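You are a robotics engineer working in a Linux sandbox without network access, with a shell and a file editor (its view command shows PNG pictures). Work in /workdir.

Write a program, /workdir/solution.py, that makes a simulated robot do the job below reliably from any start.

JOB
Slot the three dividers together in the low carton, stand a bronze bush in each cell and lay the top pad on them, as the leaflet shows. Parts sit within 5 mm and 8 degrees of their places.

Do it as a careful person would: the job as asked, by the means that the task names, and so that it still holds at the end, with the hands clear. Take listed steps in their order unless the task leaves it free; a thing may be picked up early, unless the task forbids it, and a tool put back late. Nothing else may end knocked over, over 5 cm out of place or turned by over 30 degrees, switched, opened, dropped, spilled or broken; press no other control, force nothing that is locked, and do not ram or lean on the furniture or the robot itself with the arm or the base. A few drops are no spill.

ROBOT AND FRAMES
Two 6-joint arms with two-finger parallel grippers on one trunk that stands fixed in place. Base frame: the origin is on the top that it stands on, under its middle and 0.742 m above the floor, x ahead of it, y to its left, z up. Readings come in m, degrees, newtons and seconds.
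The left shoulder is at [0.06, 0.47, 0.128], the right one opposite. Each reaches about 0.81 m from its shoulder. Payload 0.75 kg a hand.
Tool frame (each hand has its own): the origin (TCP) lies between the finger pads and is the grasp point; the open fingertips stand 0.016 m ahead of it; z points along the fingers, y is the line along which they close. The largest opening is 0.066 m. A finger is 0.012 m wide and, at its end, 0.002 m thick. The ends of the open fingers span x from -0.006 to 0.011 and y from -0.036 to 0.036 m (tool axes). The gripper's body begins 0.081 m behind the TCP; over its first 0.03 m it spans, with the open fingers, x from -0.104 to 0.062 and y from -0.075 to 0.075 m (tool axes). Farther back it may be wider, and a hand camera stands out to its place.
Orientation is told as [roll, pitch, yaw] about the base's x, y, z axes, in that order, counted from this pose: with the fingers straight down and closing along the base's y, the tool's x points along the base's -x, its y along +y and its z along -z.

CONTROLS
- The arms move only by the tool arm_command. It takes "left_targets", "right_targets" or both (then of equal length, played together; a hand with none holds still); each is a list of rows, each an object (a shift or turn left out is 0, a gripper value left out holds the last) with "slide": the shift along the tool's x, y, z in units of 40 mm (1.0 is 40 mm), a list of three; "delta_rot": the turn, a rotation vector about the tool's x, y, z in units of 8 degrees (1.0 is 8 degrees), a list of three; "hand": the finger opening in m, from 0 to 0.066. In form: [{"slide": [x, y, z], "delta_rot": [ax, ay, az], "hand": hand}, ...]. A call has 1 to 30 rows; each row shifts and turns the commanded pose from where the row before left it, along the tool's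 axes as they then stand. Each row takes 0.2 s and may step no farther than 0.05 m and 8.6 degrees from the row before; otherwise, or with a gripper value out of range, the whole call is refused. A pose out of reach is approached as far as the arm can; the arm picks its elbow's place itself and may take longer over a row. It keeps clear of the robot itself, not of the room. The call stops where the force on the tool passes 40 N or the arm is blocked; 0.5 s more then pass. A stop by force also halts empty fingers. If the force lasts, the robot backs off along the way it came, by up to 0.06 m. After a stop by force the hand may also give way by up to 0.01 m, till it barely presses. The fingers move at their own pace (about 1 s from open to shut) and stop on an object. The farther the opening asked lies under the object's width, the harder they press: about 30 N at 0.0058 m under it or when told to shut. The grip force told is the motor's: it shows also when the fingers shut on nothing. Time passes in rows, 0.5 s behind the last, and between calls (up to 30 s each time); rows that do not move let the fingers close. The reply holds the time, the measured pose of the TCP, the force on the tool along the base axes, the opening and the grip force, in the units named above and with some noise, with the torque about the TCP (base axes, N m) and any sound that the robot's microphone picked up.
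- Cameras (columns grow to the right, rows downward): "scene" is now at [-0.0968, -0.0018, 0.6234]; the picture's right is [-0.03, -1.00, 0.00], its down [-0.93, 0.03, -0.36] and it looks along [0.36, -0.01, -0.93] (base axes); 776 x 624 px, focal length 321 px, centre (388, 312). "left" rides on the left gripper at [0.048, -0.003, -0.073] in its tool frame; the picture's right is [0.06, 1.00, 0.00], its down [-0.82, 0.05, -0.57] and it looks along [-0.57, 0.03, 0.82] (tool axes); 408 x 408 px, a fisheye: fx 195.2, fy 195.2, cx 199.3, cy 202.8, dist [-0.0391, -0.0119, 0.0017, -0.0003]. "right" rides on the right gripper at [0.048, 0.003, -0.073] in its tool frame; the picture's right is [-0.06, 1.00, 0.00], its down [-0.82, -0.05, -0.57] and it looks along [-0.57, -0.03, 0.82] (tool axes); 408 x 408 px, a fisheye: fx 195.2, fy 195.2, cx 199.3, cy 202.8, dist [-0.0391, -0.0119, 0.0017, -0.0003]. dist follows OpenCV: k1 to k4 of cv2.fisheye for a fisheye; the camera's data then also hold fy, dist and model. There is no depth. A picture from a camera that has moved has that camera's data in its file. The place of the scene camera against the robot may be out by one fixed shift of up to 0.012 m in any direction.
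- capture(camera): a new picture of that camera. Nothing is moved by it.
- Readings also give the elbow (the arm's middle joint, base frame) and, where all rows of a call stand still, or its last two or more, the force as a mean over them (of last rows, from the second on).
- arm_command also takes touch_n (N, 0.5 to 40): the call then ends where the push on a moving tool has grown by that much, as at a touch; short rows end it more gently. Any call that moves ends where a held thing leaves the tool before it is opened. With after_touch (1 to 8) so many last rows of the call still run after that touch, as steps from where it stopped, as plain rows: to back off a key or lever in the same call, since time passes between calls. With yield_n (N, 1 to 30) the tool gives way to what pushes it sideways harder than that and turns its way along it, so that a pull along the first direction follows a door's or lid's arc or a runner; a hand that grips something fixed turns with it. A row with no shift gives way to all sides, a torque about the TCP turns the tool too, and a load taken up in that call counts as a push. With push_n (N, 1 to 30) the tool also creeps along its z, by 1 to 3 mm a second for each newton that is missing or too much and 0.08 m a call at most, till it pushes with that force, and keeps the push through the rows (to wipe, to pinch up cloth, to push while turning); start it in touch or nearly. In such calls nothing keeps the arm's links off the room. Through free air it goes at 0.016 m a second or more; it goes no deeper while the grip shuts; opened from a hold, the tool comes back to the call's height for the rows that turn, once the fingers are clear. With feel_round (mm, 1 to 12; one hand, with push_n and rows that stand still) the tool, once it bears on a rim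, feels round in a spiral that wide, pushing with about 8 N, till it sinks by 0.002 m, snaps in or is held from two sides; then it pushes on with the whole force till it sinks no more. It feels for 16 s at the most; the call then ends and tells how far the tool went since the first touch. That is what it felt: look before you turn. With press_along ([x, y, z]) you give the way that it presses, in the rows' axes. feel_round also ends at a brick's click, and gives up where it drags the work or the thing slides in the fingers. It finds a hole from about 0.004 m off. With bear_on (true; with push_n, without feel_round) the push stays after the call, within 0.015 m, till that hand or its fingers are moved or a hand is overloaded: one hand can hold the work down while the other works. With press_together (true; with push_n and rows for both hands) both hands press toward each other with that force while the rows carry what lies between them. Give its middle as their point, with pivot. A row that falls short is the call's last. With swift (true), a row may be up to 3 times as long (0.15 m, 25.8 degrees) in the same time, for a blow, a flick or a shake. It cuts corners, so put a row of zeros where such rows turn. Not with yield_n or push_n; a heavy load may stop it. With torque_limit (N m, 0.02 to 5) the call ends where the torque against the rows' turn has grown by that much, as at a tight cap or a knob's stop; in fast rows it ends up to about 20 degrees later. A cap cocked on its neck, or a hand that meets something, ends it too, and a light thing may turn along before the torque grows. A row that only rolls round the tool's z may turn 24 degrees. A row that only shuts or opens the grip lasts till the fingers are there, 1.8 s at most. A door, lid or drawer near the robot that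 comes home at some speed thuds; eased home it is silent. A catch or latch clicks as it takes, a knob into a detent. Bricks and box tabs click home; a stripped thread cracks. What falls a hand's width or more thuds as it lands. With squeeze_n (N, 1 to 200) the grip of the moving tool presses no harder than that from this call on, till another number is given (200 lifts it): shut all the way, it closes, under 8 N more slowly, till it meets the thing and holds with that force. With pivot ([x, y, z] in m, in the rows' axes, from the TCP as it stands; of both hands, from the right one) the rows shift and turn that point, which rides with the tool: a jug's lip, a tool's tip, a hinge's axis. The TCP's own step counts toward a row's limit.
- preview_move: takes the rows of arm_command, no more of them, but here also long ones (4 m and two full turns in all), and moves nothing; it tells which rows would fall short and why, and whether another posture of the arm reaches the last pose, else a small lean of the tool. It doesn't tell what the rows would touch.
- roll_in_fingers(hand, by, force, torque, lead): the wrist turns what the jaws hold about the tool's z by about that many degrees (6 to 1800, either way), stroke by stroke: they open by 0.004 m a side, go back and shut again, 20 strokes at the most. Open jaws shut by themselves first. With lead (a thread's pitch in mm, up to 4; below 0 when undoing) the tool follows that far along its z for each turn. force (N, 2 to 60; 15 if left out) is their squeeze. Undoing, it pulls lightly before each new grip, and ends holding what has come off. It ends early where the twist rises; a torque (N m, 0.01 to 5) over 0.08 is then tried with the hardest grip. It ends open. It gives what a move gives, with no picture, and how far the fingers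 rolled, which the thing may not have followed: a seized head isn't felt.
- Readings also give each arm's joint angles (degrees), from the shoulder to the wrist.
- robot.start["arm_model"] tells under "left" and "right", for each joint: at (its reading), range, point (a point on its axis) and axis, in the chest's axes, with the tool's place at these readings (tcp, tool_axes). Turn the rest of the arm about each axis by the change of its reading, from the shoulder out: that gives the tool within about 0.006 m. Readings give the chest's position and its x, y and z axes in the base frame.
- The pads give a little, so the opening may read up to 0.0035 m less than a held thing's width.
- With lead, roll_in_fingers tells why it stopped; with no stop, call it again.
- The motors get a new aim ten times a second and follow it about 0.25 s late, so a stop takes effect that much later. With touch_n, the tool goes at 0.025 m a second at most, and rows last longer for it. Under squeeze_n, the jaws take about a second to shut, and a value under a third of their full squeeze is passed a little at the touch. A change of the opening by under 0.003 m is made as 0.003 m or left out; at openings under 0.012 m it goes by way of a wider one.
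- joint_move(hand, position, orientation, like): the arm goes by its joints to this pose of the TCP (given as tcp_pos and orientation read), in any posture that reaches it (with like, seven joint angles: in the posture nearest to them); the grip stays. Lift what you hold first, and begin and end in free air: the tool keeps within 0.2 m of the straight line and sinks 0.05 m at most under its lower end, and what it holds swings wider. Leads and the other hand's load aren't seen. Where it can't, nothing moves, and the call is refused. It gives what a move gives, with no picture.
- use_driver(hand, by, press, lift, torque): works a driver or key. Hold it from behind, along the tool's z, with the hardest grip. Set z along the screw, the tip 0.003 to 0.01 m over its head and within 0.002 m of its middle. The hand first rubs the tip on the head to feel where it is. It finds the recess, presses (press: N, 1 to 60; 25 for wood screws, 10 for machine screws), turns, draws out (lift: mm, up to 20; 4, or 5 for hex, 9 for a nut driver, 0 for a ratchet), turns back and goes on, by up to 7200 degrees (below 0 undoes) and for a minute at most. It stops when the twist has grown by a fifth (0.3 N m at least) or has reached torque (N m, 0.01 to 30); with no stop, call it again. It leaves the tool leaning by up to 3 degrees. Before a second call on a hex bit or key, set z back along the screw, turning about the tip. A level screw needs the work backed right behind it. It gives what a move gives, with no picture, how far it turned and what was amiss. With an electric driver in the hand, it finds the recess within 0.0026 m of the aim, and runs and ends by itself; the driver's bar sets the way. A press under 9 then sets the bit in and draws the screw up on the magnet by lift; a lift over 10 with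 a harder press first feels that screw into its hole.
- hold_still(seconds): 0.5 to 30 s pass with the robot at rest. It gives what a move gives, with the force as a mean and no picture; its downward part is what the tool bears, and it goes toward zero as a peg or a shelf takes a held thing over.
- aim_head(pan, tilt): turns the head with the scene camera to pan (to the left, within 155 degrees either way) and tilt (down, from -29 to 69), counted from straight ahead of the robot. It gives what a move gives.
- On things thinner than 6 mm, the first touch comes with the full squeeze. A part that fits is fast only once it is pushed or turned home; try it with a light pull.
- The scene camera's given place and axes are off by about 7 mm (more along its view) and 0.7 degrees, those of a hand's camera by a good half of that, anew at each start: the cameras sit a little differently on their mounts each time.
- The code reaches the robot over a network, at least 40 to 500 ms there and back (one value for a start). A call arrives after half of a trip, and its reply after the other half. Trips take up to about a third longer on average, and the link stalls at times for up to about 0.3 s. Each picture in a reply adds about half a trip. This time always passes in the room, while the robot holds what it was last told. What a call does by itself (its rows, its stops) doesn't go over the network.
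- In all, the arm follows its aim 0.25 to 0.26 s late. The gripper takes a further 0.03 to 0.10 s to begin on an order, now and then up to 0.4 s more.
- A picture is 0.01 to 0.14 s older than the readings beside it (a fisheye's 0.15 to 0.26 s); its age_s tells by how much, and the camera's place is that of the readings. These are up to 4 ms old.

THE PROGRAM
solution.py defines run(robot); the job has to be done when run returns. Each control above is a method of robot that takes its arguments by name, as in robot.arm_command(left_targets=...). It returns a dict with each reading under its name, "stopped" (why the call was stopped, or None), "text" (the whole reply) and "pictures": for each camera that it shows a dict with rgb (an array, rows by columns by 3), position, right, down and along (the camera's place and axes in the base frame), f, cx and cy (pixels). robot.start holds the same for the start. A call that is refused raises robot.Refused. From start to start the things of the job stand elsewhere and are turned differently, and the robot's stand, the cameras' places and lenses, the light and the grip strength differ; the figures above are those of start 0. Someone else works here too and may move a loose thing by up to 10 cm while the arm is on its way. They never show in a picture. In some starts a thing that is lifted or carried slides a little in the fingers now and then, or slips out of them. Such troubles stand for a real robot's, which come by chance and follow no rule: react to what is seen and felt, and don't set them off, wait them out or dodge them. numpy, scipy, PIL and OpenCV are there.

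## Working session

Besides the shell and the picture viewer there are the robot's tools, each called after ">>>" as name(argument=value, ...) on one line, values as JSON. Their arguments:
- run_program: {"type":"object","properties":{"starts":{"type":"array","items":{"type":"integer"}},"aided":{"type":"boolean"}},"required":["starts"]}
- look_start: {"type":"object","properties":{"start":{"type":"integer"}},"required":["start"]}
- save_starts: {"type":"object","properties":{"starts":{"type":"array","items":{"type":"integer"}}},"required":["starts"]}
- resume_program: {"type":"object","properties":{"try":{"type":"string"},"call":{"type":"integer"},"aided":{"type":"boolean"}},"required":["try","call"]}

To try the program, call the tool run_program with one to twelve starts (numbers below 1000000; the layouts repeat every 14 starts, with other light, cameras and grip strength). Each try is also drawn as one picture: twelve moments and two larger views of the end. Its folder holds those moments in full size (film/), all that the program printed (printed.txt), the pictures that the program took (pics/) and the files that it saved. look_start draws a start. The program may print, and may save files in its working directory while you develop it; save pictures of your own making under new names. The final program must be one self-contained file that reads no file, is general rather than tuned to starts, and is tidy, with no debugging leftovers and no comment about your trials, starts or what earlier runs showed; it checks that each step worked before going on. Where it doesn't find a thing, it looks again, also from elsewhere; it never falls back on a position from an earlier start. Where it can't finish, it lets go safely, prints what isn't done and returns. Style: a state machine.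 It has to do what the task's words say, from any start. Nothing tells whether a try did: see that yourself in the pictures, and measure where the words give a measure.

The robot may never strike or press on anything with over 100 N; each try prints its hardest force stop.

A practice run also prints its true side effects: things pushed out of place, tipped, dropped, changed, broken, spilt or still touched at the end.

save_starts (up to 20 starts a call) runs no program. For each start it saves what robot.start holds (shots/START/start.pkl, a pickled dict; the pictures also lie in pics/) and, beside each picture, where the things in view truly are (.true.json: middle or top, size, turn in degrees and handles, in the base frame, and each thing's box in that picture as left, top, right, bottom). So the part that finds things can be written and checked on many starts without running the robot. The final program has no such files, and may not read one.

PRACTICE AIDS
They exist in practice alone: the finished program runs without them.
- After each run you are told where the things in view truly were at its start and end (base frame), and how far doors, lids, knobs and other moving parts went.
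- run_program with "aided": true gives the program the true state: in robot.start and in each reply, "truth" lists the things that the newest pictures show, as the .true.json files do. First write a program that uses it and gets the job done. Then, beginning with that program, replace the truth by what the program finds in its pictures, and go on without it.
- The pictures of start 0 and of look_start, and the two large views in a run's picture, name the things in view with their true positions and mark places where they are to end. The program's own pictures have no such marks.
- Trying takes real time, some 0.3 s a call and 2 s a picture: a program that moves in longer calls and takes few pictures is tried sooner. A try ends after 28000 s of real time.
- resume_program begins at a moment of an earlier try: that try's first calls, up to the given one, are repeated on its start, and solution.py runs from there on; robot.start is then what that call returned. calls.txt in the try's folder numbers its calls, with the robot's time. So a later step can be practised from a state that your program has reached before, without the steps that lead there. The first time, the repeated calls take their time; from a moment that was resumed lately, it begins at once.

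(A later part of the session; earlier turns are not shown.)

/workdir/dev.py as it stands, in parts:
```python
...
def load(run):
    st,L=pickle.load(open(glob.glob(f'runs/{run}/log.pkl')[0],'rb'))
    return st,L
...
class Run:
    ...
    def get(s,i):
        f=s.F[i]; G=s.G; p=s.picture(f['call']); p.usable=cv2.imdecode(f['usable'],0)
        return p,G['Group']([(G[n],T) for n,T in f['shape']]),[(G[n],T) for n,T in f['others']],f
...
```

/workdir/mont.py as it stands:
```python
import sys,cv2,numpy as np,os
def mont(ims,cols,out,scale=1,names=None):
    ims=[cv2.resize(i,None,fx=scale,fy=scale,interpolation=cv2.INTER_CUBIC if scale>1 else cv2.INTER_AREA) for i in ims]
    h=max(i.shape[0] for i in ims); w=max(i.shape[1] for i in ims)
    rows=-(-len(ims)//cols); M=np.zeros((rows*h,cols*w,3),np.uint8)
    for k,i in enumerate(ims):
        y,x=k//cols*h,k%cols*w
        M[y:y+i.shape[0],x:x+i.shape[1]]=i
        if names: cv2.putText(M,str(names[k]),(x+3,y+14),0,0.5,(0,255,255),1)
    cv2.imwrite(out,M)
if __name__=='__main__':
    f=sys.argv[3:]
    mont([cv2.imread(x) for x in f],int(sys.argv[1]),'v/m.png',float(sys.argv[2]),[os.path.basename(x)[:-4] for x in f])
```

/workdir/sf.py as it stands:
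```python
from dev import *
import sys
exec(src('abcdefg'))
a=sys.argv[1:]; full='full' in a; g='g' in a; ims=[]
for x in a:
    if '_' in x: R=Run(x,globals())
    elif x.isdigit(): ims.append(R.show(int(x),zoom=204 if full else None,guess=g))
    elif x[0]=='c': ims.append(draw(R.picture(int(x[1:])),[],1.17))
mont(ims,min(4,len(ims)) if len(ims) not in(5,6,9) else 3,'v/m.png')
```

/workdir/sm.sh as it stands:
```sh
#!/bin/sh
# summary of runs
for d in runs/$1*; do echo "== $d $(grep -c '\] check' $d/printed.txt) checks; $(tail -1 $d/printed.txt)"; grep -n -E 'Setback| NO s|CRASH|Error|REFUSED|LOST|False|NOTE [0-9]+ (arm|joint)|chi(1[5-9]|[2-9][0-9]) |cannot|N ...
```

>>> run_program(starts=[14,15,2,3,19,6], aided=true)

```text
start 14: the program ran to its end; ended at 926 s after 592 calls; force stops 0; side effects: none; picture: runs/009_start14/film.png
truly, at the start (base frame, m): long divider middle [0.148, -0.224, 0.028], turned 124.0 degrees; short divider middle [0.115, -0.247, 0.028], turned 124.0 degrees; short divider middle [0.082, -0.269, 0.028], turned 124.0 degrees; bronze bush middle [0.238, -0.059, 0.007], turned -15.0 degrees; bronze bush middle [0.155, 0.248, 0.007], turned -73.0 degrees; bronze bush middle [0.152, 0.324, 0.007], turned -128.0 degrees; bronze bush middle [0.229, 0.189, 0.007], turned 153.0 degrees; bronze bush middle [0.251, 0.073, 0.007], turned -117.0 degrees; bronze bush middle [0.023, 0.336, 0.007], turned -105.0 degrees; top pad middle [0.025, 0.128, 0.005], turned -128.0 degrees; low carton middle [0.132, -0.037, 0.024], turned 92.0 degrees; divider holder middle [0.115, -0.247, 0.004], turned 124.0 degrees
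truly, at the end (base frame, m): top pad middle [0.132, -0.037, 0.061], turned 92.0 degrees; divider holder middle [0.114, -0.248, 0.004], turned 124.0 degrees
 s0.90 n98 chi13 0.4 -1.1 2.0 0.2 -0.1 -0.4
   f217 left top pad@table ok s0.91 n117 chi4 0.5 0.4 0.6 0.1 -0.0 0.0
   settle 0 True [-1.  -0.2  3.6] 0.4
   f218 left top pad@table ok s0.90 n110 chi0 0.3 0.1 -0.1 0.1 -0.0 0.0
   settle 2 True [-0.4  0.3 -0.5] 0.1
   grip 0.0029 27.1
[868s c556] carry left top pad [ 24. 133.  71.] [ -95.    3.  113.    1.   65. -144.] 0.0029
   f219 left top pad@left ok s0.90 n83 chi0 0.2 0.1 -0.2 0.0 -0.2 -0.3
[888s c565] enter left top pad [136. -32.  76.] [-82.  36.  61.   1.  85.   9.] 0.0029
   f220 right carton@table ok s0.65 n78 chi1 0.2 -0.7 -0.0 -0.0 -0.0 -0.1
   f221 right top pad@left ok s0.67 n68 chi1 0.5 0.3 -0.9 0.4 0.8 -0.1
   f222 left carton@table ok s0.89 n81 chi3 -0.5 0.5 -0.0 0.0 0.0 0.4
   f223 left top pad@left ok s0.90 n84 chi4 -0.5 -0.3 0.9 -0.4 -0.0 0.3
   lower 26..15 0.6 -2.5 -2.7 | 0.7 -2.3 -3.1 | 0.8 -1.8 -1.9
   f224 right carton@table ok s0.70 n72 chi0 0.2 -0.2 -0.0 0.0 -0.0 -0.1
   f225 right top pad@left ok s0.65 n67 chi1 0.5 0.0 -0.3 0.3 -0.3 -0.0
   f226 left carton@table ok s0.83 n132 chi5 -0.1 0.6 -0.4 -0.1 0.0 0.1
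   f227 left top pad@left ok s0.70 n84 chi3 -0.4 0.2 0.4 0.1 0.1 -0.1
   settle 2 True [-0.7 -0.9 -1.3] 0.2
   lower 12..3 -0.1 -1.3 0.3 | -0.4 0.2 -0.8
[898s c576] insert
   lower 1..-1 -0.5 1.0 2.9
   f228 right carton@table ok s0.71 n99 chi1 0.1 -0.0 -0.1 0.1 -0.1 -0.0
   f229 right top pad@left ok s0.89 n26 chi0 -0.1 -0.0 0.1 -0.0 -0.6 0.0
   f230 left carton@table ok s0.91 n160 chi1 -0.0 0.3 0.1 -0.1 0.0 -0.0
   f231 left top pad@left ok s0.93 n84 chi2 0.2 0.2 0.5 0.1 0.1 0.0
[899s c579] release
[909s c584] check
   f232 right carton@table ok s0.70 n110 chi0 0.0 -0.1 -0.1 0.0 -0.1 -0.0
   f233 right top pad@carton ok s0.75 n32 chi2 -1.8 0.8 0.4 0.2 -0.3 -0.1
   f234 left carton@table ok s0.87 n174 chi0 0.3 0.2 -0.1 -0.0 -0.1 0.1
   f235 left top pad@carton ok s0.93 n100 chi5 1.0 -0.7 1.1 0.4 -0.2 0.0
   BELIEF top p(0.8 -0.0 57.2 y-0 t1) long (-0.8 -0.4 6.8 y3 t0) short(-19.0 -1.0 6.8 y-1 t1) short(18.5 0.1 6.6 y1 t0) bush(38.5 20.5 30.7 y0 t1) bush(-40.1 14.7 30.9 y0 t0) bush(38.7 -19.2 30.8 y0 t0) bush(0.6 20.9 30.8 y-0 t0) bush(-38.9 -19.6 30.8 y-0 t0) bush(-0.6 -19.7 30.8 y0 t0)
   TRUE long (-1 0 30 y4 t0) short(-20 -1 30 y-1 t1) short(18 2 30 y1 t0) bronz(-41 15 31 y0 t180) bronz(0 22 31 y0 t0) bronz(39 -18 31 y0 t180) bronz(-0 -19 31 y0 t180) bronz(-38 -19 31 y-0 t180) bronz(38 21 31 y0 t0) top p(1 1 69 y1 t0)
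[909s c586] survey
[926s c592] choose
cpu 105.622071808

start 15: the program ran to its end; ended at 139 s after 76 calls; force stops 0; side effects: none; picture: runs/009_start15/film.png
truly, at the start (base frame, m): long divider middle [0.228, -0.104, 0.03], turned 100.0 degrees; short divider middle [0.188, -0.111, 0.03], turned 100.0 degrees; short divider middle [0.149, -0.117, 0.03], turned 100.0 degrees; bronze bush middle [0.301, -0.096, 0.009], turned 38.0 degrees; bronze bush middle [0.339, 0.18, 0.009], turned 105.0 degrees; bronze bush middle [0.011, 0.305, 0.009], turned -54.0 degrees; bronze bush middle [0.317, 0.024, 0.009], turned -33.0 degrees; bronze bush middle [0.254, 0.337, 0.009], turned -82.0 degrees; bronze bush middle [0.079, 0.199, 0.009], turned -160.0 degrees; top pad middle [0.218, 0.2, 0.007], turned 23.0 degrees; low carton middle [0.187, 0.061, 0.026], turned 92.0 degrees; divider holder middle [0.188, -0.111, 0.006], turned 100.0 degrees
truly, at the end (base frame, m): long divider middle [0.209, -0.108, 0.029], turned 99.0 degrees; short divider middle [0.187, -0.111, 0.03], turned 99.0 degrees; short divider middle [0.149, -0.117, 0.03], turned 99.0 degrees; bronze bush middle [0.301, -0.096, 0.009], turned 38.0 degrees; bronze bush middle [0.339, 0.18, 0.009], turned 105.0 degrees; bronze bush middle [0.011, 0.305, 0.009], turned -54.0 degrees; bronze bush middle [0.317, 0.024, 0.009], turned -33.0 degrees; bronze bush middle [0.254, 0.337, 0.009], turned -82.0 degrees; bronze bush middle [0.079, 0.199, 0.009], turned -160.0 degrees; top pad middle [0.218, 0.2, 0.007], turned 23.0 degrees; divider holder middle [0.188, -0.111, 0.006], turned 99.0 degrees; low carton middle [0.187, 0.061, 0.026], turned 92.0 degrees
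k s0.74 n86 chi1 1.7 -3.0 -12.4 0.3 -0.2 3.0
   f1 scene divider holder@table ok s0.73 n185 chi7 1.4 4.4 9.5 -0.5 1.0 -2.4
   f2 scene top pad@table ok s0.89 n55 chi4 -4.1 -1.0 4.6 0.3 -1.1 -1.5
   f3 scene bush@table ok s0.83 n29 chi0 -1.1 -2.2 1.1 -1.5 0.1 0.1
   f4 scene bush@table ok s0.84 n33 chi1 -1.3 1.0 2.4 -3.8 -0.0 0.1
   f5 scene bush@table ok s0.79 n25 chi0 -0.9 -1.2 0.8 -1.0 0.1 0.0
   f6 scene bush@table ok s0.85 n25 chi1 -0.5 -0.2 0.6 -4.6 -0.0 -0.0
   f7 scene bush@table ok s0.82 n27 chi1 -0.6 -0.4 2.0 4.8 0.1 0.0
   f8 scene bush@table ok s0.86 n26 chi1 -0.5 0.3 2.3 6.3 -0.0 0.0
   f9 left carton@table ok s0.75 n176 chi2 6.5 7.3 4.6 2.3 -1.5 -0.8
   f10 left carton@table ok s0.86 n212 chi1 -0.8 -0.7 0.5 -0.1 -0.2 -0.0
   f11 left carton@table ok s0.81 n213 chi1 -0.8 0.5 0.1 0.2 0.1 0.0
   f12 left carton@table ok s0.77 n202 chi5 -0.9 -0.3 -0.2 0.6 0.4 0.5
   f13 left carton@table ok s0.85 n193 chi3 1.0 0.3 -0.3 0.1 -0.5 -0.4
   f14 left carton@table ok s0.79 n209 chi0 0.1 -0.2 0.1 -0.2 0.0 -0.0
   f15 right carton@table ok s0.78 n214 chi4 -18.8 4.8 4.3 0.9 1.8 4.0
   f16 right carton@table ok s0.87 n210 chi2 0.4 0.6 -1.1 0.1 -0.4 0.0
   f17 right carton@table ok s0.77 n197 chi3 1.7 -2.1 1.1 -0.1 -0.2 0.1
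   f18 right carton@table ok s0.74 n203 chi5 -0.8 2.0 -2.0 0.5 0.1 0.2
   f19 right carton@table ok s0.83 n208 chi1 0.2 -0.1 -0.3 -0.2 0.1 0.0
[108s c56] survey
[108s c57] choose
[108s c58] pick right long divider [ 238. -102.    7.] [ 12. -21. 107.   0.  94.  -0.] 0.0659
   f20 right divider holder@table ok s0.81 n349 chi3 1.7 0.9 1.4 -0.1 0.0 0.2
   f21 right long divider@divider holder ok s0.75 n65 chi0 0.1 -0.0 0.0 0.0 -0.0 -0.2
   f22 right divider holder@table ok s0.81 n418 chi1 -0.1 -0.3 0.0 -0.0 -0.1 0.0
   f23 right long divider@divider holder ok s0.82 n80 chi0 -0.2 0.0 0.1 0.0 -0.0 0.0
   settle 1 True [-0.4  0.4 -0.3] 0.3
   f24 right divider holder@table ok s0.80 n450 chi1 0.4 0.2 0.3 0.1 -0.1 0.0
   f25 right long divider@divider holder ok s0.84 n104 chi0 -0.0 0.0 -0.0 0.1 -0.1 0.1
   settle 1 True [ 0.6  0.2 -0.1] 0.1
   grip 0.003 28.3
   NOTE 71 arm_command stopped in row 6 (right hand): the held thing left the tool; the commanded pose is now the measured one
Setback: the right arm did not get there: stopped in row 6 (right hand): the held thing left the tool; the commanded pose is now the measured one.
[131s c71] recover
[133s c73] survey
   LOST ['long divider']
[138s c76] choose
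cannot take long divider
cpu 19.724890646

start 2: the program ran to its end; ended at 306 s after 210 calls; force stops 0; side effects: none; picture: runs/009_start2/film.png
truly, at the start (base frame, m): long divider middle [0.207, -0.189, 0.035], turned 88.0 degrees; short divider middle [0.167, -0.187, 0.035], turned 88.0 degrees; short divider middle [0.127, -0.186, 0.035], turned 88.0 degrees; bronze bush middle [0.219, 0.093, 0.014], turned -60.0 degrees; bronze bush middle [0.134, 0.276, 0.014], turned -60.0 degrees; bronze bush middle [0.293, 0.229, 0.014], turned 47.0 degrees; bronze bush middle [0.259, -0.083, 0.014], turned 49.0 degrees; bronze bush middle [0.146, 0.185, 0.014], turned -140.0 degrees; bronze bush middle [0.211, 0.267, 0.014], turned 99.0 degrees; top pad middle [-0.102, 0.31, 0.012], turned 126.0 degrees; divider holder middle [0.167, -0.187, 0.011], turned 88.0 degrees; low carton middle [0.115, 0.07, 0.031], turned 84.0 degrees
truly, at the end (base frame, m): long divider middle [0.115, 0.072, 0.029], turned 85.0 degrees; short divider middle [0.167, -0.203, 0.035], turned 87.0 degrees; short divider middle [0.114, 0.053, 0.029], turned 174.0 degrees; bronze bush middle [0.219, 0.093, 0.014], turned -60.0 degrees; bronze bush middle [0.134, 0.276, 0.014], turned -60.0 degrees; bronze bush middle [0.293, 0.229, 0.014], turned 47.0 degrees; bronze bush middle [0.259, -0.083, 0.014], turned 49.0 degrees; bronze bush middle [0.146, 0.185, 0.014], turned -140.0 degrees; bronze bush middle [0.211, 0.267, 0.014], turned 99.0 degrees; top pad middle [-0.102, 0.31, 0.012], turned 126.0 degrees; divider holder middle [0.168, -0.187, 0.011], turned 87.0 degrees
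0] carry right short divider [ 140. -191.   86.] [ 74. -13. 122.   5.  71. -14.] 0.0029
   f62 right short divider@right ok s0.92 n37 chi0 -0.1 -0.2 0.4 -0.2 -0.3 -0.1
[255s c168] enter right short divider [128.  47.  80.] [  81.   37.   54.    4.   89. -120.] 0.0029
   f63 left carton@table ok s0.73 n109 chi2 -0.0 0.4 -1.1 0.4 -0.2 -0.0
   f64 left short divider@right ok s0.78 n54 chi1 0.1 -0.0 0.3 -0.0 1.1 0.3
   f65 right carton@table ok s0.83 n148 chi4 -0.5 1.6 0.1 0.2 0.1 -0.1
   f66 right short divider@right ok s0.56 n35 chi4 -0.6 0.1 -0.4 0.3 -0.8 -0.4
   lower 76..65 -0.5 0.7 -0.2 | -0.6 0.7 -1.2 | -0.7 -0.9 -2.6
   f67 left carton@table ok s0.72 n101 chi2 0.0 -0.5 -0.1 0.1 -0.1 0.1
   f68 left short divider@right ok s0.73 n52 chi0 -0.1 -0.2 0.2 -0.2 0.3 0.1
   f69 right carton@table ok s0.88 n139 chi1 -0.0 -0.1 0.2 -0.1 -0.0 -0.1
   f70 right short divider@right ok s0.59 n35 chi1 -0.2 -0.0 -0.1 0.1 -0.2 -0.1
   settle 0 True [-0.6 -0.9  0.8] 0.2
   lower 62..53 -1.0 0.5 -0.4 | 0.1 -0.2 -0.4
[261s c177] insert
   f71 left carton@table ok s0.71 n106 chi1 0.1 -0.1 -0.2 0.1 -0.0 -0.1
   f72 left short divider@right ok s0.69 n40 chi0 -0.2 -0.2 -0.4 -0.2 0.3 0.1
   f73 right carton@table ok s0.80 n151 chi11 -0.0 1.3 0.5 0.2 -0.0 -0.3
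   f74 right short divider@right ok s0.79 n35 chi1 -0.0 -0.1 -0.2 0.0 -0.3 -0.2
   settle 2 True [ 1.  -0.2  0. ] 0.3
   lower 51..-1 0.8 0.6 0.4 | 0.1 0.1 1.9 | 0.2 0.6 2.0 | -0.0 0.6 0.9 | -0.2 0.1 0.4 | -0.1 -0.2 -0.1 | -0.2 0.4 -0.1 | -0.4 0.6 1.4 | 0.7 -0.1 0.1 | 0.7 0.4 0.3 | 0.5 -0.4 -0.1 | 0.5 0.8 1.8
   f75 left carton@table ok s0.71 n107 chi1 0.0 -0.2 -0.1 0.1 -0.0 0.0
   f76 right carton@table ok s0.68 n156 chi3 -0.2 0.0 0.2 -0.2 0.1 -0.2
   f77 right short divider@right ok s0.93 n25 chi0 0.1 0.0 0.1 -0.0 -0.1 -0.0
[278s c196] release
[287s c201] check
   f78 left carton@table ok s0.72 n124 chi1 0.1 -0.3 -0.1 0.1 0.0 -0.0
   f79 left short divider@carton ok s0.82 n13 chi0 -0.4 -0.1 0.1 0.1 0.0 0.0
   f80 left long divider@carton ok s0.66 n40 chi1 0.0 -0.4 0.2 -0.0 0.2 -0.1
   f81 right carton@table ok s0.88 n204 chi1 0.5 -0.1 -0.2 -0.1 -0.1 0.0
   f82 right short divider@carton ok s0.94 n37 chi2 0.1 -0.9 0.4 0.3 0.1 0.1
   f83 right long divider@carton ok s0.80 n67 chi2 0.6 -0.5 -0.1 0.2 0.1 0.3
   BELIEF long (1.0 0.1 6.5 y1 t0) short(-18.2 -0.3 6.4 y0 t0)
   TRUE long (1 0 30 y1 t0) short(-18 -1 30 y0 t0)
[287s c203] survey
   LOST ['short divider']
[306s c210] choose
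cannot take short divider
cpu 34.836974277

start 3: the program ran to its end; ended at 160 s after 140 calls; force stops 0; side effects: cell long is still touched; picture: runs/009_start3/film.png
truly, at the start (base frame, m): long divider middle [0.253, -0.225, 0.03], turned 78.0 degrees; short divider middle [0.213, -0.217, 0.03], turned 78.0 degrees; short divider middle [0.174, -0.208, 0.03], turned 78.0 degrees; bronze bush middle [0.045, 0.089, 0.009], turned 154.0 degrees; bronze bush middle [0.326, 0.108, 0.009], turned -152.0 degrees; bronze bush middle [0.101, 0.194, 0.009], turned 155.0 degrees; bronze bush middle [0.207, -0.101, 0.009], turned 44.0 degrees; bronze bush middle [0.132, 0.271, 0.009], turned 105.0 degrees; bronze bush middle [0.241, 0.008, 0.009], turned -172.0 degrees; top pad middle [0.248, 0.25, 0.007], turned -19.0 degrees; low carton middle [0.14, 0.057, 0.026], turned 87.0 degrees; divider holder middle [0.213, -0.217, 0.006], turned 78.0 degrees
truly, at the end (base frame, m): long divider middle [0.139, 0.058, 0.109], turned 107.0 degrees; short divider middle [0.212, -0.217, 0.03], turned 77.0 degrees; short divider middle [0.173, -0.208, 0.03], turned 77.0 degrees; bronze bush middle [0.045, 0.089, 0.009], turned 154.0 degrees; bronze bush middle [0.326, 0.108, 0.009], turned -152.0 degrees; bronze bush middle [0.101, 0.194, 0.009], turned 155.0 degrees; bronze bush middle [0.207, -0.101, 0.009], turned 44.0 degrees; bronze bush middle [0.132, 0.271, 0.009], turned 105.0 degrees; bronze bush middle [0.241, 0.008, 0.009], turned -172.0 degrees; top pad middle [0.248, 0.25, 0.007], turned -19.0 degrees; low carton middle [0.14, 0.057, 0.026], turned 87.0 degrees; divider holder middle [0.212, -0.217, 0.006], turned 77.0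 degrees; leaflet middle [-0.182, -0.026, 0.126], turned 92.0 degrees
8
   f69 left long divider@right ok s0.58 n90 chi0 0.2 -0.5 0.2 -0.5 0.1 0.1
   f70 right long divider@right ok s0.74 n69 chi1 -0.3 0.4 -0.2 0.5 -0.1 -0.1
Setback: the long divider cannot be seated as it is held.
[148s c126] recover
[148s c126] carry right long divider [139.  66.  88.] [ 83.  43.  43.  -4.  94. -25.] 0.0028
   f71 left long divider@right ok s0.57 n90 chi0 0.2 -0.3 0.1 -0.3 0.0 0.1
   f72 right long divider@right ok s0.74 n69 chi1 -0.3 0.4 -0.2 0.5 -0.0 -0.1
Setback: the long divider cannot be seated as it is held.
[148s c128] recover
[148s c128] carry right long divider [138.  66.  88.] [ 83.  43.  43.  -4.  94. -25.] 0.0028
   f73 left long divider@right ok s0.57 n90 chi0 0.3 -0.4 0.1 -0.4 -0.1 -0.1
   f74 right long divider@right ok s0.74 n69 chi1 -0.3 0.3 -0.2 0.4 0.0 0.0
Setback: the long divider cannot be seated as it is held.
[148s c130] recover
[148s c130] carry right long divider [138.  66.  88.] [ 83.  43.  43.  -4.  94. -25.] 0.0028
   f75 left long divider@right ok s0.57 n90 chi0 -0.1 -0.3 0.1 -0.3 0.2 0.2
   f76 right long divider@right ok s0.75 n68 chi0 -0.1 0.2 -0.1 0.3 -0.1 -0.2
Setback: the long divider cannot be seated as it is held.
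[148s c132] recover
[148s c132] carry right long divider [139.  66.  88.] [ 83.  43.  43.  -4.  94. -25.] 0.0028
   f77 left long divider@right ok s0.57 n90 chi0 0.2 -0.2 0.1 -0.3 -0.0 0.2
   f78 right long divider@right ok s0.74 n69 chi0 -0.1 0.2 -0.1 0.3 -0.0 -0.2
Setback: the long divider cannot be seated as it is held.
[148s c134] recover
[148s c134] carry right long divider [138.  66.  88.] [ 83.  43.  43.  -4.  94. -25.] 0.0028
   f79 left long divider@right ok s0.57 n90 chi0 0.1 -0.4 0.2 -0.5 -0.0 0.0
   f80 right long divider@right ok s0.72 n69 chi1 -0.2 0.4 -0.2 0.4 -0.0 -0.0
Setback: the long divider cannot be seated as it is held.
[148s c136] recover
[148s c136] carry right long divider [138.  66.  88.] [ 83.  43.  43.  -4.  94. -25.] 0.0028
   f81 left long divider@right ok s0.57 n90 chi0 0.1 -0.2 0.0 -0.3 0.0 -0.1
   f82 right long divider@right ok s0.73 n69 chi0 -0.1 0.2 0.0 0.3 0.1 0.1
Setback: the long divider cannot be seated as it is held.
[148s c138] recover
[148s c138] carry right long divider [138.  66.  88.] [ 83.  43.  43.  -4.  94. -25.] 0.0028
   f83 left long divider@right ok s0.59 n90 chi0 0.0 -0.2 -0.0 -0.3 0.0 0.1
   f84 right long divider@right ok s0.78 n68 chi0 -0.1 0.3 -0.1 0.4 -0.0 -0.1
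Setback: the long divider cannot be seated as it is held.
cpu 25.987568311

start 19: the program ran to its end; ended at 180 s after 105 calls; force stops 0; side effects: none; picture: runs/009_start19/film.png
truly, at the start (base frame, m): long divider middle [0.097, -0.238, 0.027], turned 117.0 degrees; short divider middle [0.061, -0.256, 0.027], turned 117.0 degrees; short divider middle [0.025, -0.274, 0.027], turned 117.0 degrees; bronze bush middle [0.253, 0.135, 0.006], turned -84.0 degrees; bronze bush middle [0.203, 0.339, 0.006], turned 62.0 degrees; bronze bush middle [-0.019, 0.298, 0.006], turned 159.0 degrees; bronze bush middle [0.13, 0.259, 0.006], turned -61.0 degrees; bronze bush middle [0.257, -0.072, 0.006], turned -91.0 degrees; bronze bush middle [0.216, 0.05, 0.006], turned 41.0 degrees; top pad middle [0.103, 0.13, 0.004], turned -160.0 degrees; low carton middle [0.124, -0.011, 0.023], turned 86.0 degrees; divider holder middle [0.061, -0.256, 0.003], turned 117.0 degrees
truly, at the end (base frame, m): long divider middle [0.124, -0.01, 0.021], turned 86.0 degrees; short divider middle [0.061, -0.256, 0.027], turned 116.0 degrees; short divider middle [0.026, -0.274, 0.027], turned 116.0 degrees; bronze bush middle [0.253, 0.135, 0.006], turned -84.0 degrees; bronze bush middle [0.203, 0.339, 0.006], turned 62.0 degrees; bronze bush middle [-0.019, 0.298, 0.006], turned 159.0 degrees; bronze bush middle [0.13, 0.259, 0.006], turned -61.0 degrees; bronze bush middle [0.257, -0.072, 0.006], turned -91.0 degrees; bronze bush middle [0.216, 0.05, 0.006], turned 41.0 degrees; top pad middle [0.103, 0.13, 0.004], turned -160.0 degrees; divider holder middle [0.061, -0.256, 0.003], turned 116.0 degrees
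3s c59] survey
[113s c60] choose
[113s c61] pick right long divider [  98. -237.    5.] [ 12. -21. 107.  -0.  94.   0.] 0.066
   f21 right divider holder@table ok s0.80 n342 chi3 -0.2 -1.6 2.1 -0.0 0.1 -0.2
   f22 right long divider@divider holder ok s0.81 n64 chi0 -0.2 -0.1 0.1 -0.1 -0.0 0.0
   f23 right divider holder@table ok s0.79 n401 chi0 -0.2 0.1 0.1 -0.1 0.1 -0.1
   f24 right long divider@divider holder ok s0.77 n79 chi0 0.1 -0.0 0.0 -0.1 -0.0 0.0
   settle 1 True [-0.5  0.2 -0.5] 0.3
   f25 right divider holder@table ok s0.78 n425 chi2 0.1 0.6 -0.4 0.1 0.0 0.0
   f26 right long divider@divider holder ok s0.70 n96 chi0 0.0 -0.0 -0.1 -0.0 -0.0 0.0
   settle 1 True [ 0.5 -0.2 -0.3] 0.4
   grip 0.0028 32.6
[136s c74] carry right long divider [ 100. -238.   81.] [ 81. -20. 130.   0.  70. -35.] 0.0028
   f27 right long divider@right ok s0.79 n88 chi0 0.6 0.5 -0.1 0.6 -0.9 -0.0
[147s c81] enter right long divider [128. -11.  76.] [ 82.  24.  78.  -1.  81. -23.] 0.0028
   f28 left carton@table ok s0.80 n98 chi2 1.0 1.2 -1.2 -0.0 -0.0 -0.2
   f29 left long divider@right ok s0.63 n85 chi1 0.1 0.2 -1.3 0.2 0.5 0.2
   f30 right carton@table ok s0.89 n126 chi1 0.5 0.3 0.1 0.0 -0.1 -0.0
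   f31 right long divider@right ok s0.75 n87 chi3 -0.3 -0.5 0.5 -0.4 -0.4 -0.4
   lower 76..65 0.6 0.7 0.8 | -1.6 0.2 -0.5 | -0.5 0.3 0.7
   f32 left carton@table ok s0.80 n92 chi0 -0.1 0.0 -0.1 0.1 -0.0 -0.1
   f33 left long divider@right ok s0.66 n84 chi0 -0.4 -0.1 -0.1 -0.0 0.5 0.1
   f34 right carton@table ok s0.85 n133 chi1 0.2 0.2 0.0 -0.0 -0.0 0.0
   f35 right long divider@right ok s0.74 n86 chi1 -0.1 -0.1 0.3 -0.1 -0.1 -0.0
   settle 1 True [-0.2  0.1  1.4] 0.2
   lower 62..53 -1.3 -0.8 -2.4 | -0.1 0.6 1.2
[156s c91] insert
   f36 left carton@table ok s0.75 n98 chi0 -0.2 0.1 0.0 0.0 0.0 0.0
   f37 left long divider@right ok s0.70 n57 chi0 -0.0 -0.1 -0.1 -0.0 0.1 0.1
   f38 right carton@table ok s0.82 n142 chi1 -0.1 0.1 0.4 -0.1 0.0 -0.0
   f39 right long divider@right ok s0.77 n85 chi0 -0.1 -0.0 0.2 -0.1 -0.0 0.0
   settle 0 True [-0.3  0.2  0.8] 0.1
   NOTE 96 arm_command stopped in row 2 (right hand): the held thing left the tool; the commanded pose is now the measured one
   lower 51..-1 -0.4 0.4 -0.0
Setback: the right arm did not get there: stopped in row 2 (right hand): the held thing left the tool; the commanded pose is now the measured one.
[161s c96] recover
[167s c100] survey
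   LOST ['long divider']
[179s c105] choose
cannot take long divider
cpu 22.739750513

start 6: the program ran to its end; ended at 1026 s after 572 calls; force stops 0; side effects: none; picture: runs/009_start6/film.png
truly, at the start (base frame, m): long divider middle [0.212, -0.182, 0.036], turned 104.0 degrees; short divider middle [0.173, -0.192, 0.036], turned 104.0 degrees; short divider middle [0.135, -0.201, 0.036], turned 104.0 degrees; bronze bush middle [0.279, 0.078, 0.015], turned 23.0 degrees; bronze bush middle [0.191, 0.279, 0.015], turned -178.0 degrees; bronze bush middle [0.205, 0.386, 0.015], turned -43.0 degrees; bronze bush middle [0.234, 0.19, 0.015], turned 146.0 degrees; bronze bush middle [0.071, 0.086, 0.015], turned 170.0 degrees; bronze bush middle [0.261, -0.008, 0.015], turned 101.0 degrees; top pad middle [0.004, 0.14, 0.013], turned 106.0 degrees; divider holder middle [0.173, -0.192, 0.012], turned 104.0 degrees; low carton middle [0.128, -0.017, 0.032], turned 91.0 degrees
truly, at the end (base frame, m): top pad middle [0.13, -0.018, 0.069], turned -89.0 degrees; divider holder middle [0.174, -0.191, 0.012], turned 104.0 degrees
2 n99 chi5 0.3 -1.4 1.3 0.1 -0.1 -0.1
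   f210 left top pad@table ok s0.90 n120 chi1 0.2 0.1 0.2 0.1 -0.0 0.1
   settle 1 True [-0.5 -0.1  0.6] 0.2
   f211 left top pad@table ok s0.89 n116 chi1 0.3 -0.2 -0.3 -0.1 0.1 -0.1
   settle 1 True [-0.4  0.3  0.7] 0.1
   grip 0.0029 28.8
[958s c537] carry left top pad [ 11. 138.  76.] [-100.   -0.  115.   -1.   64.  155.] 0.0029
   f212 left top pad@left ok s0.91 n84 chi0 0.4 0.1 -0.4 0.4 0.2 0.2
[981s c546] enter left top pad [136. -19.  84.] [-82.  30.  69.  -2.  80.   9.] 0.0029
   f213 right carton@table ok s0.63 n78 chi2 -1.2 -0.8 -0.8 0.0 0.2 -0.1
   f214 right top pad@left ok s0.69 n69 chi0 0.2 0.3 0.1 0.1 0.8 -0.1
   f215 left carton@table ok s0.86 n30 chi3 -1.1 0.5 -0.1 0.0 0.1 0.2
   f216 left top pad@left ok s0.90 n84 chi1 -0.2 -0.2 0.2 -0.3 -0.3 -0.0
   lower 26..15 1.1 -1.4 -0.9 | 0.9 -1.7 1.7 | 0.2 -0.5 0.2
   f217 right carton@table ok s0.75 n73 chi1 0.2 -0.4 0.1 0.1 -0.0 -0.0
   f218 right top pad@left ok s0.67 n67 chi1 0.2 -0.1 -0.4 0.1 0.1 0.1
   f219 left carton@table ok s0.92 n110 chi5 0.1 -0.1 -0.9 0.0 0.1 0.1
   f220 left top pad@left ok s0.78 n84 chi2 -0.4 0.1 0.3 0.1 -0.1 -0.2
   settle 1 True [-0.8 -0.4  1.9] 0.2
   lower 12..3 -0.8 -0.3 1.3 | -0.2 -0.6 2.8
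[992s c556] insert
   lower 1..-1 0.6 0.8 2.7
   f221 right carton@table ok s0.73 n99 chi1 0.1 -0.1 -0.1 0.1 -0.1 0.0
   f222 right top pad@left ok s0.68 n35 chi1 -0.0 -0.0 0.2 -0.1 -0.8 0.1
   f223 left carton@table ok s0.89 n163 chi5 -0.3 0.3 0.5 -0.1 0.1 0.0
   f224 left top pad@left ok s0.94 n84 chi1 0.0 0.2 0.1 0.2 0.4 -0.2
[994s c559] release
[1007s c564] check
   f225 right carton@table ok s0.73 n110 chi0 0.2 -0.1 -0.1 0.0 -0.0 -0.0
   f226 right top pad@carton NO s0.62 n40 chi3 -1.7 1.6 0.5 -0.1 -0.2 0.2
   f227 left carton@table ok s0.90 n179 chi1 0.1 0.4 0.2 0.0 -0.0 -0.0
   f228 left top pad@carton ok s0.95 n103 chi2 -1.0 1.0 0.7 0.3 -0.0 -0.2
   BELIEF top p(1.0 -1.0 56.5 y-0 t0) long (-0.8 -1.4 6.6 y-0 t0) short(-19.5 -0.8 6.6 y-1 t0) short(18.4 -1.0 6.5 y-0 t0) bush(38.6 19.2 30.7 y0 t0) bush(38.1 -20.7 30.7 y0 t0) bush(-0.1 15.8 30.7 y-0 t0) bush(-0.3 -20.0 30.8 y0 t0) bush(-38.7 20.1 30.8 y0 t0) bush(-38.1 -20.0 30.7 y-0 t0)
   TRUE long (-1 -1 30 y0 t0) short(-20 -1 30 y-1 t0) short(18 -1 30 y0 t0) bronz(-1 16 31 y-0 t180) bronz(-40 21 31 y0 t180) bronz(-38 -19 31 y-0 t0) bronz(-1 -19 31 y0 t0) bronz(38 19 31 y0 t180) bronz(38 -20 31 y0 t180) top p(-0 -1 69 y0 t0)
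[1007s c566] survey
[1025s c572] choose
cpu 102.900869397
```

```bash
cd /workdir && ./sm.sh 009 8; sed -n 38,66p runs/009_start3/printed.txt | cut -c1-200; grep -n -B12 -A12 -m1 'LOST' runs/009_start2/printed.txt | cut -c1-150; python3 sf.py 009_start15 c76 009_start19 c105 009_start2 c210 009_start3 c139
```

```text
== runs/009_start14 10 checks; cpu 105.622071808
97:   f63 left carton@table NO s0.55 n99 chi2 -0.2 -0.3 -0.0 0.0 -0.1 -0.0
264:   f154 left carton@table ok s0.89 n122 chi22 -2.3 -1.1 -0.2 -0.1 0.1 0.2
== runs/009_start15 0 checks; cpu 19.724890646
36:   NOTE 71 arm_command stopped in row 6 (right hand): the held thing left the tool; the commanded pose is now the measured one
37:Setback: the right arm did not get there: stopped in row 6 (right hand): the held thing left the tool; the commanded pose is now the measured one.
40:   LOST ['long divider']
42:cannot take long divider
== runs/009_start19 0 checks; cpu 22.739750513
57:   NOTE 96 arm_command stopped in row 2 (right hand): the held thing left the tool; the commanded pose is now the measured one
59:Setback: the right arm did not get there: stopped in row 2 (right hand): the held thing left the tool; the commanded pose is now the measured one.
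62:   LOST ['long divider']
64:cannot take long divider
== runs/009_start2 2 checks; cpu 34.836974277
85:   NOTE 140 arm_command stopped in row 5 (right hand): the held thing left the tool; the commanded pose is now the measured one
86:Setback: the right arm did not get there: stopped in row 5 (right hand): the held thing left the tool; the commanded pose is now the measured one.
89:   LOST ['short divider']
136:   LOST ['short divider']
138:cannot take short divider
== runs/009_start3 0 checks; cpu 25.987568311
51:Setback: the long divider caught on an edge.
54:   f36 left long divider@right NO s0.55 n87 chi4 0.1 -0.7 0.9 -0.8 2.5 0.3
57:Setback: the long divider cannot be seated as it is held.
62:Setback: the long divider cannot be seated as it is held.
67:Setback: the long divider cannot be seated as it is held.
72:Setback: the long divider cannot be seated as it is held.
77:Setback: the long divider cannot be seated as it is held.
82:Setback: the long divider cannot be seated as it is held.
== runs/009_start6 10 checks; cpu 102.900869397
263:   f153 left carton@table ok s0.92 n123 chi19 -2.5 -0.3 -0.1 -0.1 0.2 0.1
407:   f226 right top pad@carton NO s0.62 n40 chi3 -1.7 1.6 0.5 -0.1 -0.2 0.2
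   f27 right long divider@right ok s0.86 n87 chi0 0.6 0.1 0.2 0.1 -0.5 -0.1
[138s c81] enter right long divider [140.  66.  78.] [ 83.  42.  47.  -4.  91. -25.] 0.0028
   f28 left carton@table ok s0.69 n98 chi3 1.3 1.5 -1.0 0.0 -0.1 -0.2
   f29 left long divider@right ok s0.61 n84 chi1 0.9 -0.7 0.2 -0.7 -0.5 0.3
   f30 right carton@table ok s0.89 n159 chi1 0.6 0.2 0.2 0.0 -0.1 -0.0
   f31 right long divider@right ok s0.78 n89 chi2 -0.5 0.5 -0.1 0.5 -0.2 -0.3
   lower 76..65 2.0 2.1 2.8 | -1.1 2.0 2.5 | -1.0 -0.0 -2.3
   f32 left carton@table ok s0.70 n91 chi0 -0.1 0.1 -0.1 0.1 0.0 -0.1
   f33 left long divider@right ok s0.65 n81 chi1 0.4 -0.3 0.1 -0.3 -0.3 0.2
   f34 right carton@table ok s0.87 n165 chi0 0.1 -0.0 0.1 -0.1 0.0 0.0
   f35 right long divider@right ok s0.79 n91 chi1 -0.2 0.1 -0.1 0.2 0.0 -0.2
   settle 0 True [-1.   0.2  1.1] 0.3
   lower 62..53 -1.0 0.1 1.2 | -0.9 1.1 4.5
Setback: the long divider caught on an edge.
[145s c90] recover
[148s c92] carry right long divider [137.  66.  87.] [ 83.  43.  43.  -4.  94. -25.] 0.0028
   f36 left long divider@right NO s0.55 n87 chi4 0.1 -0.7 0.9 -0.8 2.5 0.3
   f37 left long divider@right ok s0.59 n87 chi2 0.5 -2.0 1.6 -2.4 2.8 0.3
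   f38 right long divider@right ok s0.71 n68 chi7 -0.9 0.8 -1.0 0.8 -0.3 -0.4
Setback: the long divider cannot be seated as it is held.
[148s c94] recover
[148s c94] carry right long divider [138.  66.  88.] [ 83.  43.  43.  -4.  94. -25.] 0.0028
   f39 left long divider@right ok s0.57 n88 chi0 0.2 -0.5 0.4 -0.8 0.2 -0.0
   f40 right long divider@right ok s0.74 n69 chi6 -0.9 0.6 -0.5 0.8 -0.2 -0.0
Setback: the long divider cannot be seated as it is held.
[148s c96] recover
[148s c96] carry right long divider [138.  66.  88.] [ 83.  43.  43.  -4.  94. -25.] 0.0028
   f41 left long divider@right ok s0.58 n88 chi0 0.4 -0.5 0.3 -0.7 0.1 0.2
   f42 right long divider@right ok s0.75 n69 chi3 -0.6 0.5 -0.2 0.6 -0.2 -0.2
77-   f52 right short divider@divider holder ok s0.84 n48 chi0 -0.0 -0.1 -0.0 -0.1 -0.0 -0.0
78-   settle 1 True [ 0.2  0.5 -0.8] 0.4
79-   f53 right divider holder@table ok s0.77 n349 chi0 -0.2 0.1 0.2 0.0 -0.0 -0.1
80-   f54 right short divider@divider holder ok s0.79 n60 chi1 -0.0 -0.3 0.0 -0.4 -0.1 0.0
81-   settle 1 True [ 0.3 -0.4 -0.2] 0.1
82-   grip 0.0029 33.2
83-[207s c136] carry right short divider [ 179. -193.   85.] [ 67. -11. 120.   4.  70. -21.] 0.0029
84-   f55 right short divider@right ok s0.94 n37 chi0 -0.1 -0.3 0.5 -0.3 -0.1 -0.1
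85-   NOTE 140 arm_command stopped in row 5 (right hand): the held thing left the tool; the commanded pose is now the measured one
86-Setback: the right arm did not get there: stopped in row 5 (right hand): the held thing left the tool; the commanded pose is now the measured one.
87-[208s c140] recover
88-[211s c142] survey
89:   LOST ['short divider']
90-[216s c145] choose
91-[216s c146] pick right short divider [ 138. -192.   10.] [ 12. -21. 107.   0.  94.  -0.] 0.02
92-   f56 right divider holder@table ok s0.78 n324 chi3 0.4 -0.6 0.7 0.3 0.1 -0.3
93-   f57 right short divider@divider holder ok s0.88 n37 chi0 0.1 -0.0 -0.0 0.1 0.0 -0.1
94-   f58 right divider holder@table ok s0.74 n378 chi1 0.0 0.2 -0.3 0.2 0.1 -0.0
95-   f59 right short divider@divider holder ok s0.85 n47 chi0 -0.1 -0.0 -0.0 0.1 -0.0 -0.0
96-   settle 1 True [-0.9  0.2 -0.5] 0.4
97-   f60 right divider holder@table ok s0.72 n341 chi2 -0.0 -0.4 -0.4 -0.0 0.0 0.1
98-   f61 right short divider@divider holder ok s0.83 n58 chi0 -0.0 0.1 0.0 0.1 -0.0 0.0
99-   settle 1 True [0.5 0.2 0.5] 0.3
100-   grip 0.0029 33.3
101-[238s c160] carry right short divider [ 140. -191.   86.] [ 74. -13. 122.   5.  71. -14.] 0.0029
```

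```bash
cd /workdir && python3 sf.py 009_start3 29 33 35 37 38 41 42 84; python3 - <<'E'
from dev import *
st,L=load('009_start3')
for i,(n,kw,r) in enumerate(L[74:100],75):
    print(i,n,kw.get('camera',''),r.get('right_tcp_pos',''),r.get('right_orientation',''),r.get('right_wrist_force',''),[(t['centre'],t['yaw'],t['tilt'],t['foot_top_z']) for t in r.get('truth',[]) if 'long' in t['name'] and n=='capture'])
E
```

```text
75 capture right    [([0.251, -0.225, 0.106], 78.0, 0, [0.082, 0.131])]
76 preview_move     []
77 preview_move     []
78 arm_command  [0.139, 0.0696, 0.1177] [-3.7, 1.8, 108.1] [-0.4, -5.0, -1.1] []
79 preview_move     []
80 preview_move     []
81 arm_command  [0.139, 0.0696, 0.1177] [-3.7, 1.8, 108.1] [-0.2, -4.2, -0.6] []
82 capture left    [([0.142, 0.058, 0.099], 107.0, 1, [0.074, 0.124])]
83 capture right    [([0.142, 0.058, 0.099], 107.0, 1, [0.074, 0.124])]
84 arm_command  [0.1392, 0.0698, 0.1162] [-3.7, 1.7, 108.1] [-0.4, 2.2, 0.9] []
85 arm_command  [0.1359, 0.07, 0.1123] [-3.9, 2.0, 107.6] [0.2, 1.3, -0.1] []
86 arm_command  [0.1362, 0.0681, 0.1037] [-3.6, 2.3, 108.0] [-0.1, 3.1, 0.3] []
87 capture left    [([0.139, 0.056, 0.085], 107.0, 2, [0.059, 0.11])]
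88 capture right    [([0.139, 0.056, 0.085], 107.0, 2, [0.059, 0.11])]
89 arm_command  [0.1363, 0.0682, 0.0996] [-3.4, 2.5, 108.0] [-0.5, 0.7, 1.4] []
90 arm_command  [0.1364, 0.069, 0.0986] [-3.5, 2.3, 108.1] [-0.6, 1.6, 0.8] []
91 arm_command  [0.136, 0.0695, 0.116] [-3.4, 2.3, 107.9] [-0.8, -2.4, -0.1] []
92 arm_command  [0.1369, 0.0698, 0.1276] [-3.6, 2.3, 107.8] [-0.9, -3.8, -0.5] []
93 capture left    [([0.139, 0.058, 0.109], 107.0, 2, [0.083, 0.134])]
94 capture right    [([0.139, 0.058, 0.109], 107.0, 2, [0.083, 0.134])]
95 capture left    [([0.139, 0.058, 0.109], 107.0, 2, [0.083, 0.134])]
96 capture right    [([0.139, 0.058, 0.109], 107.0, 2, [0.083, 0.134])]
97 capture left    [([0.139, 0.058, 0.109], 107.0, 2, [0.083, 0.134])]
98 capture right    [([0.139, 0.058, 0.109], 107.0, 2, [0.083, 0.134])]
99 capture left    [([0.139, 0.058, 0.109], 107.0, 2, [0.083, 0.134])]
100 capture right    [([0.139, 0.058, 0.109], 107.0, 2, [0.083, 0.134])]
```

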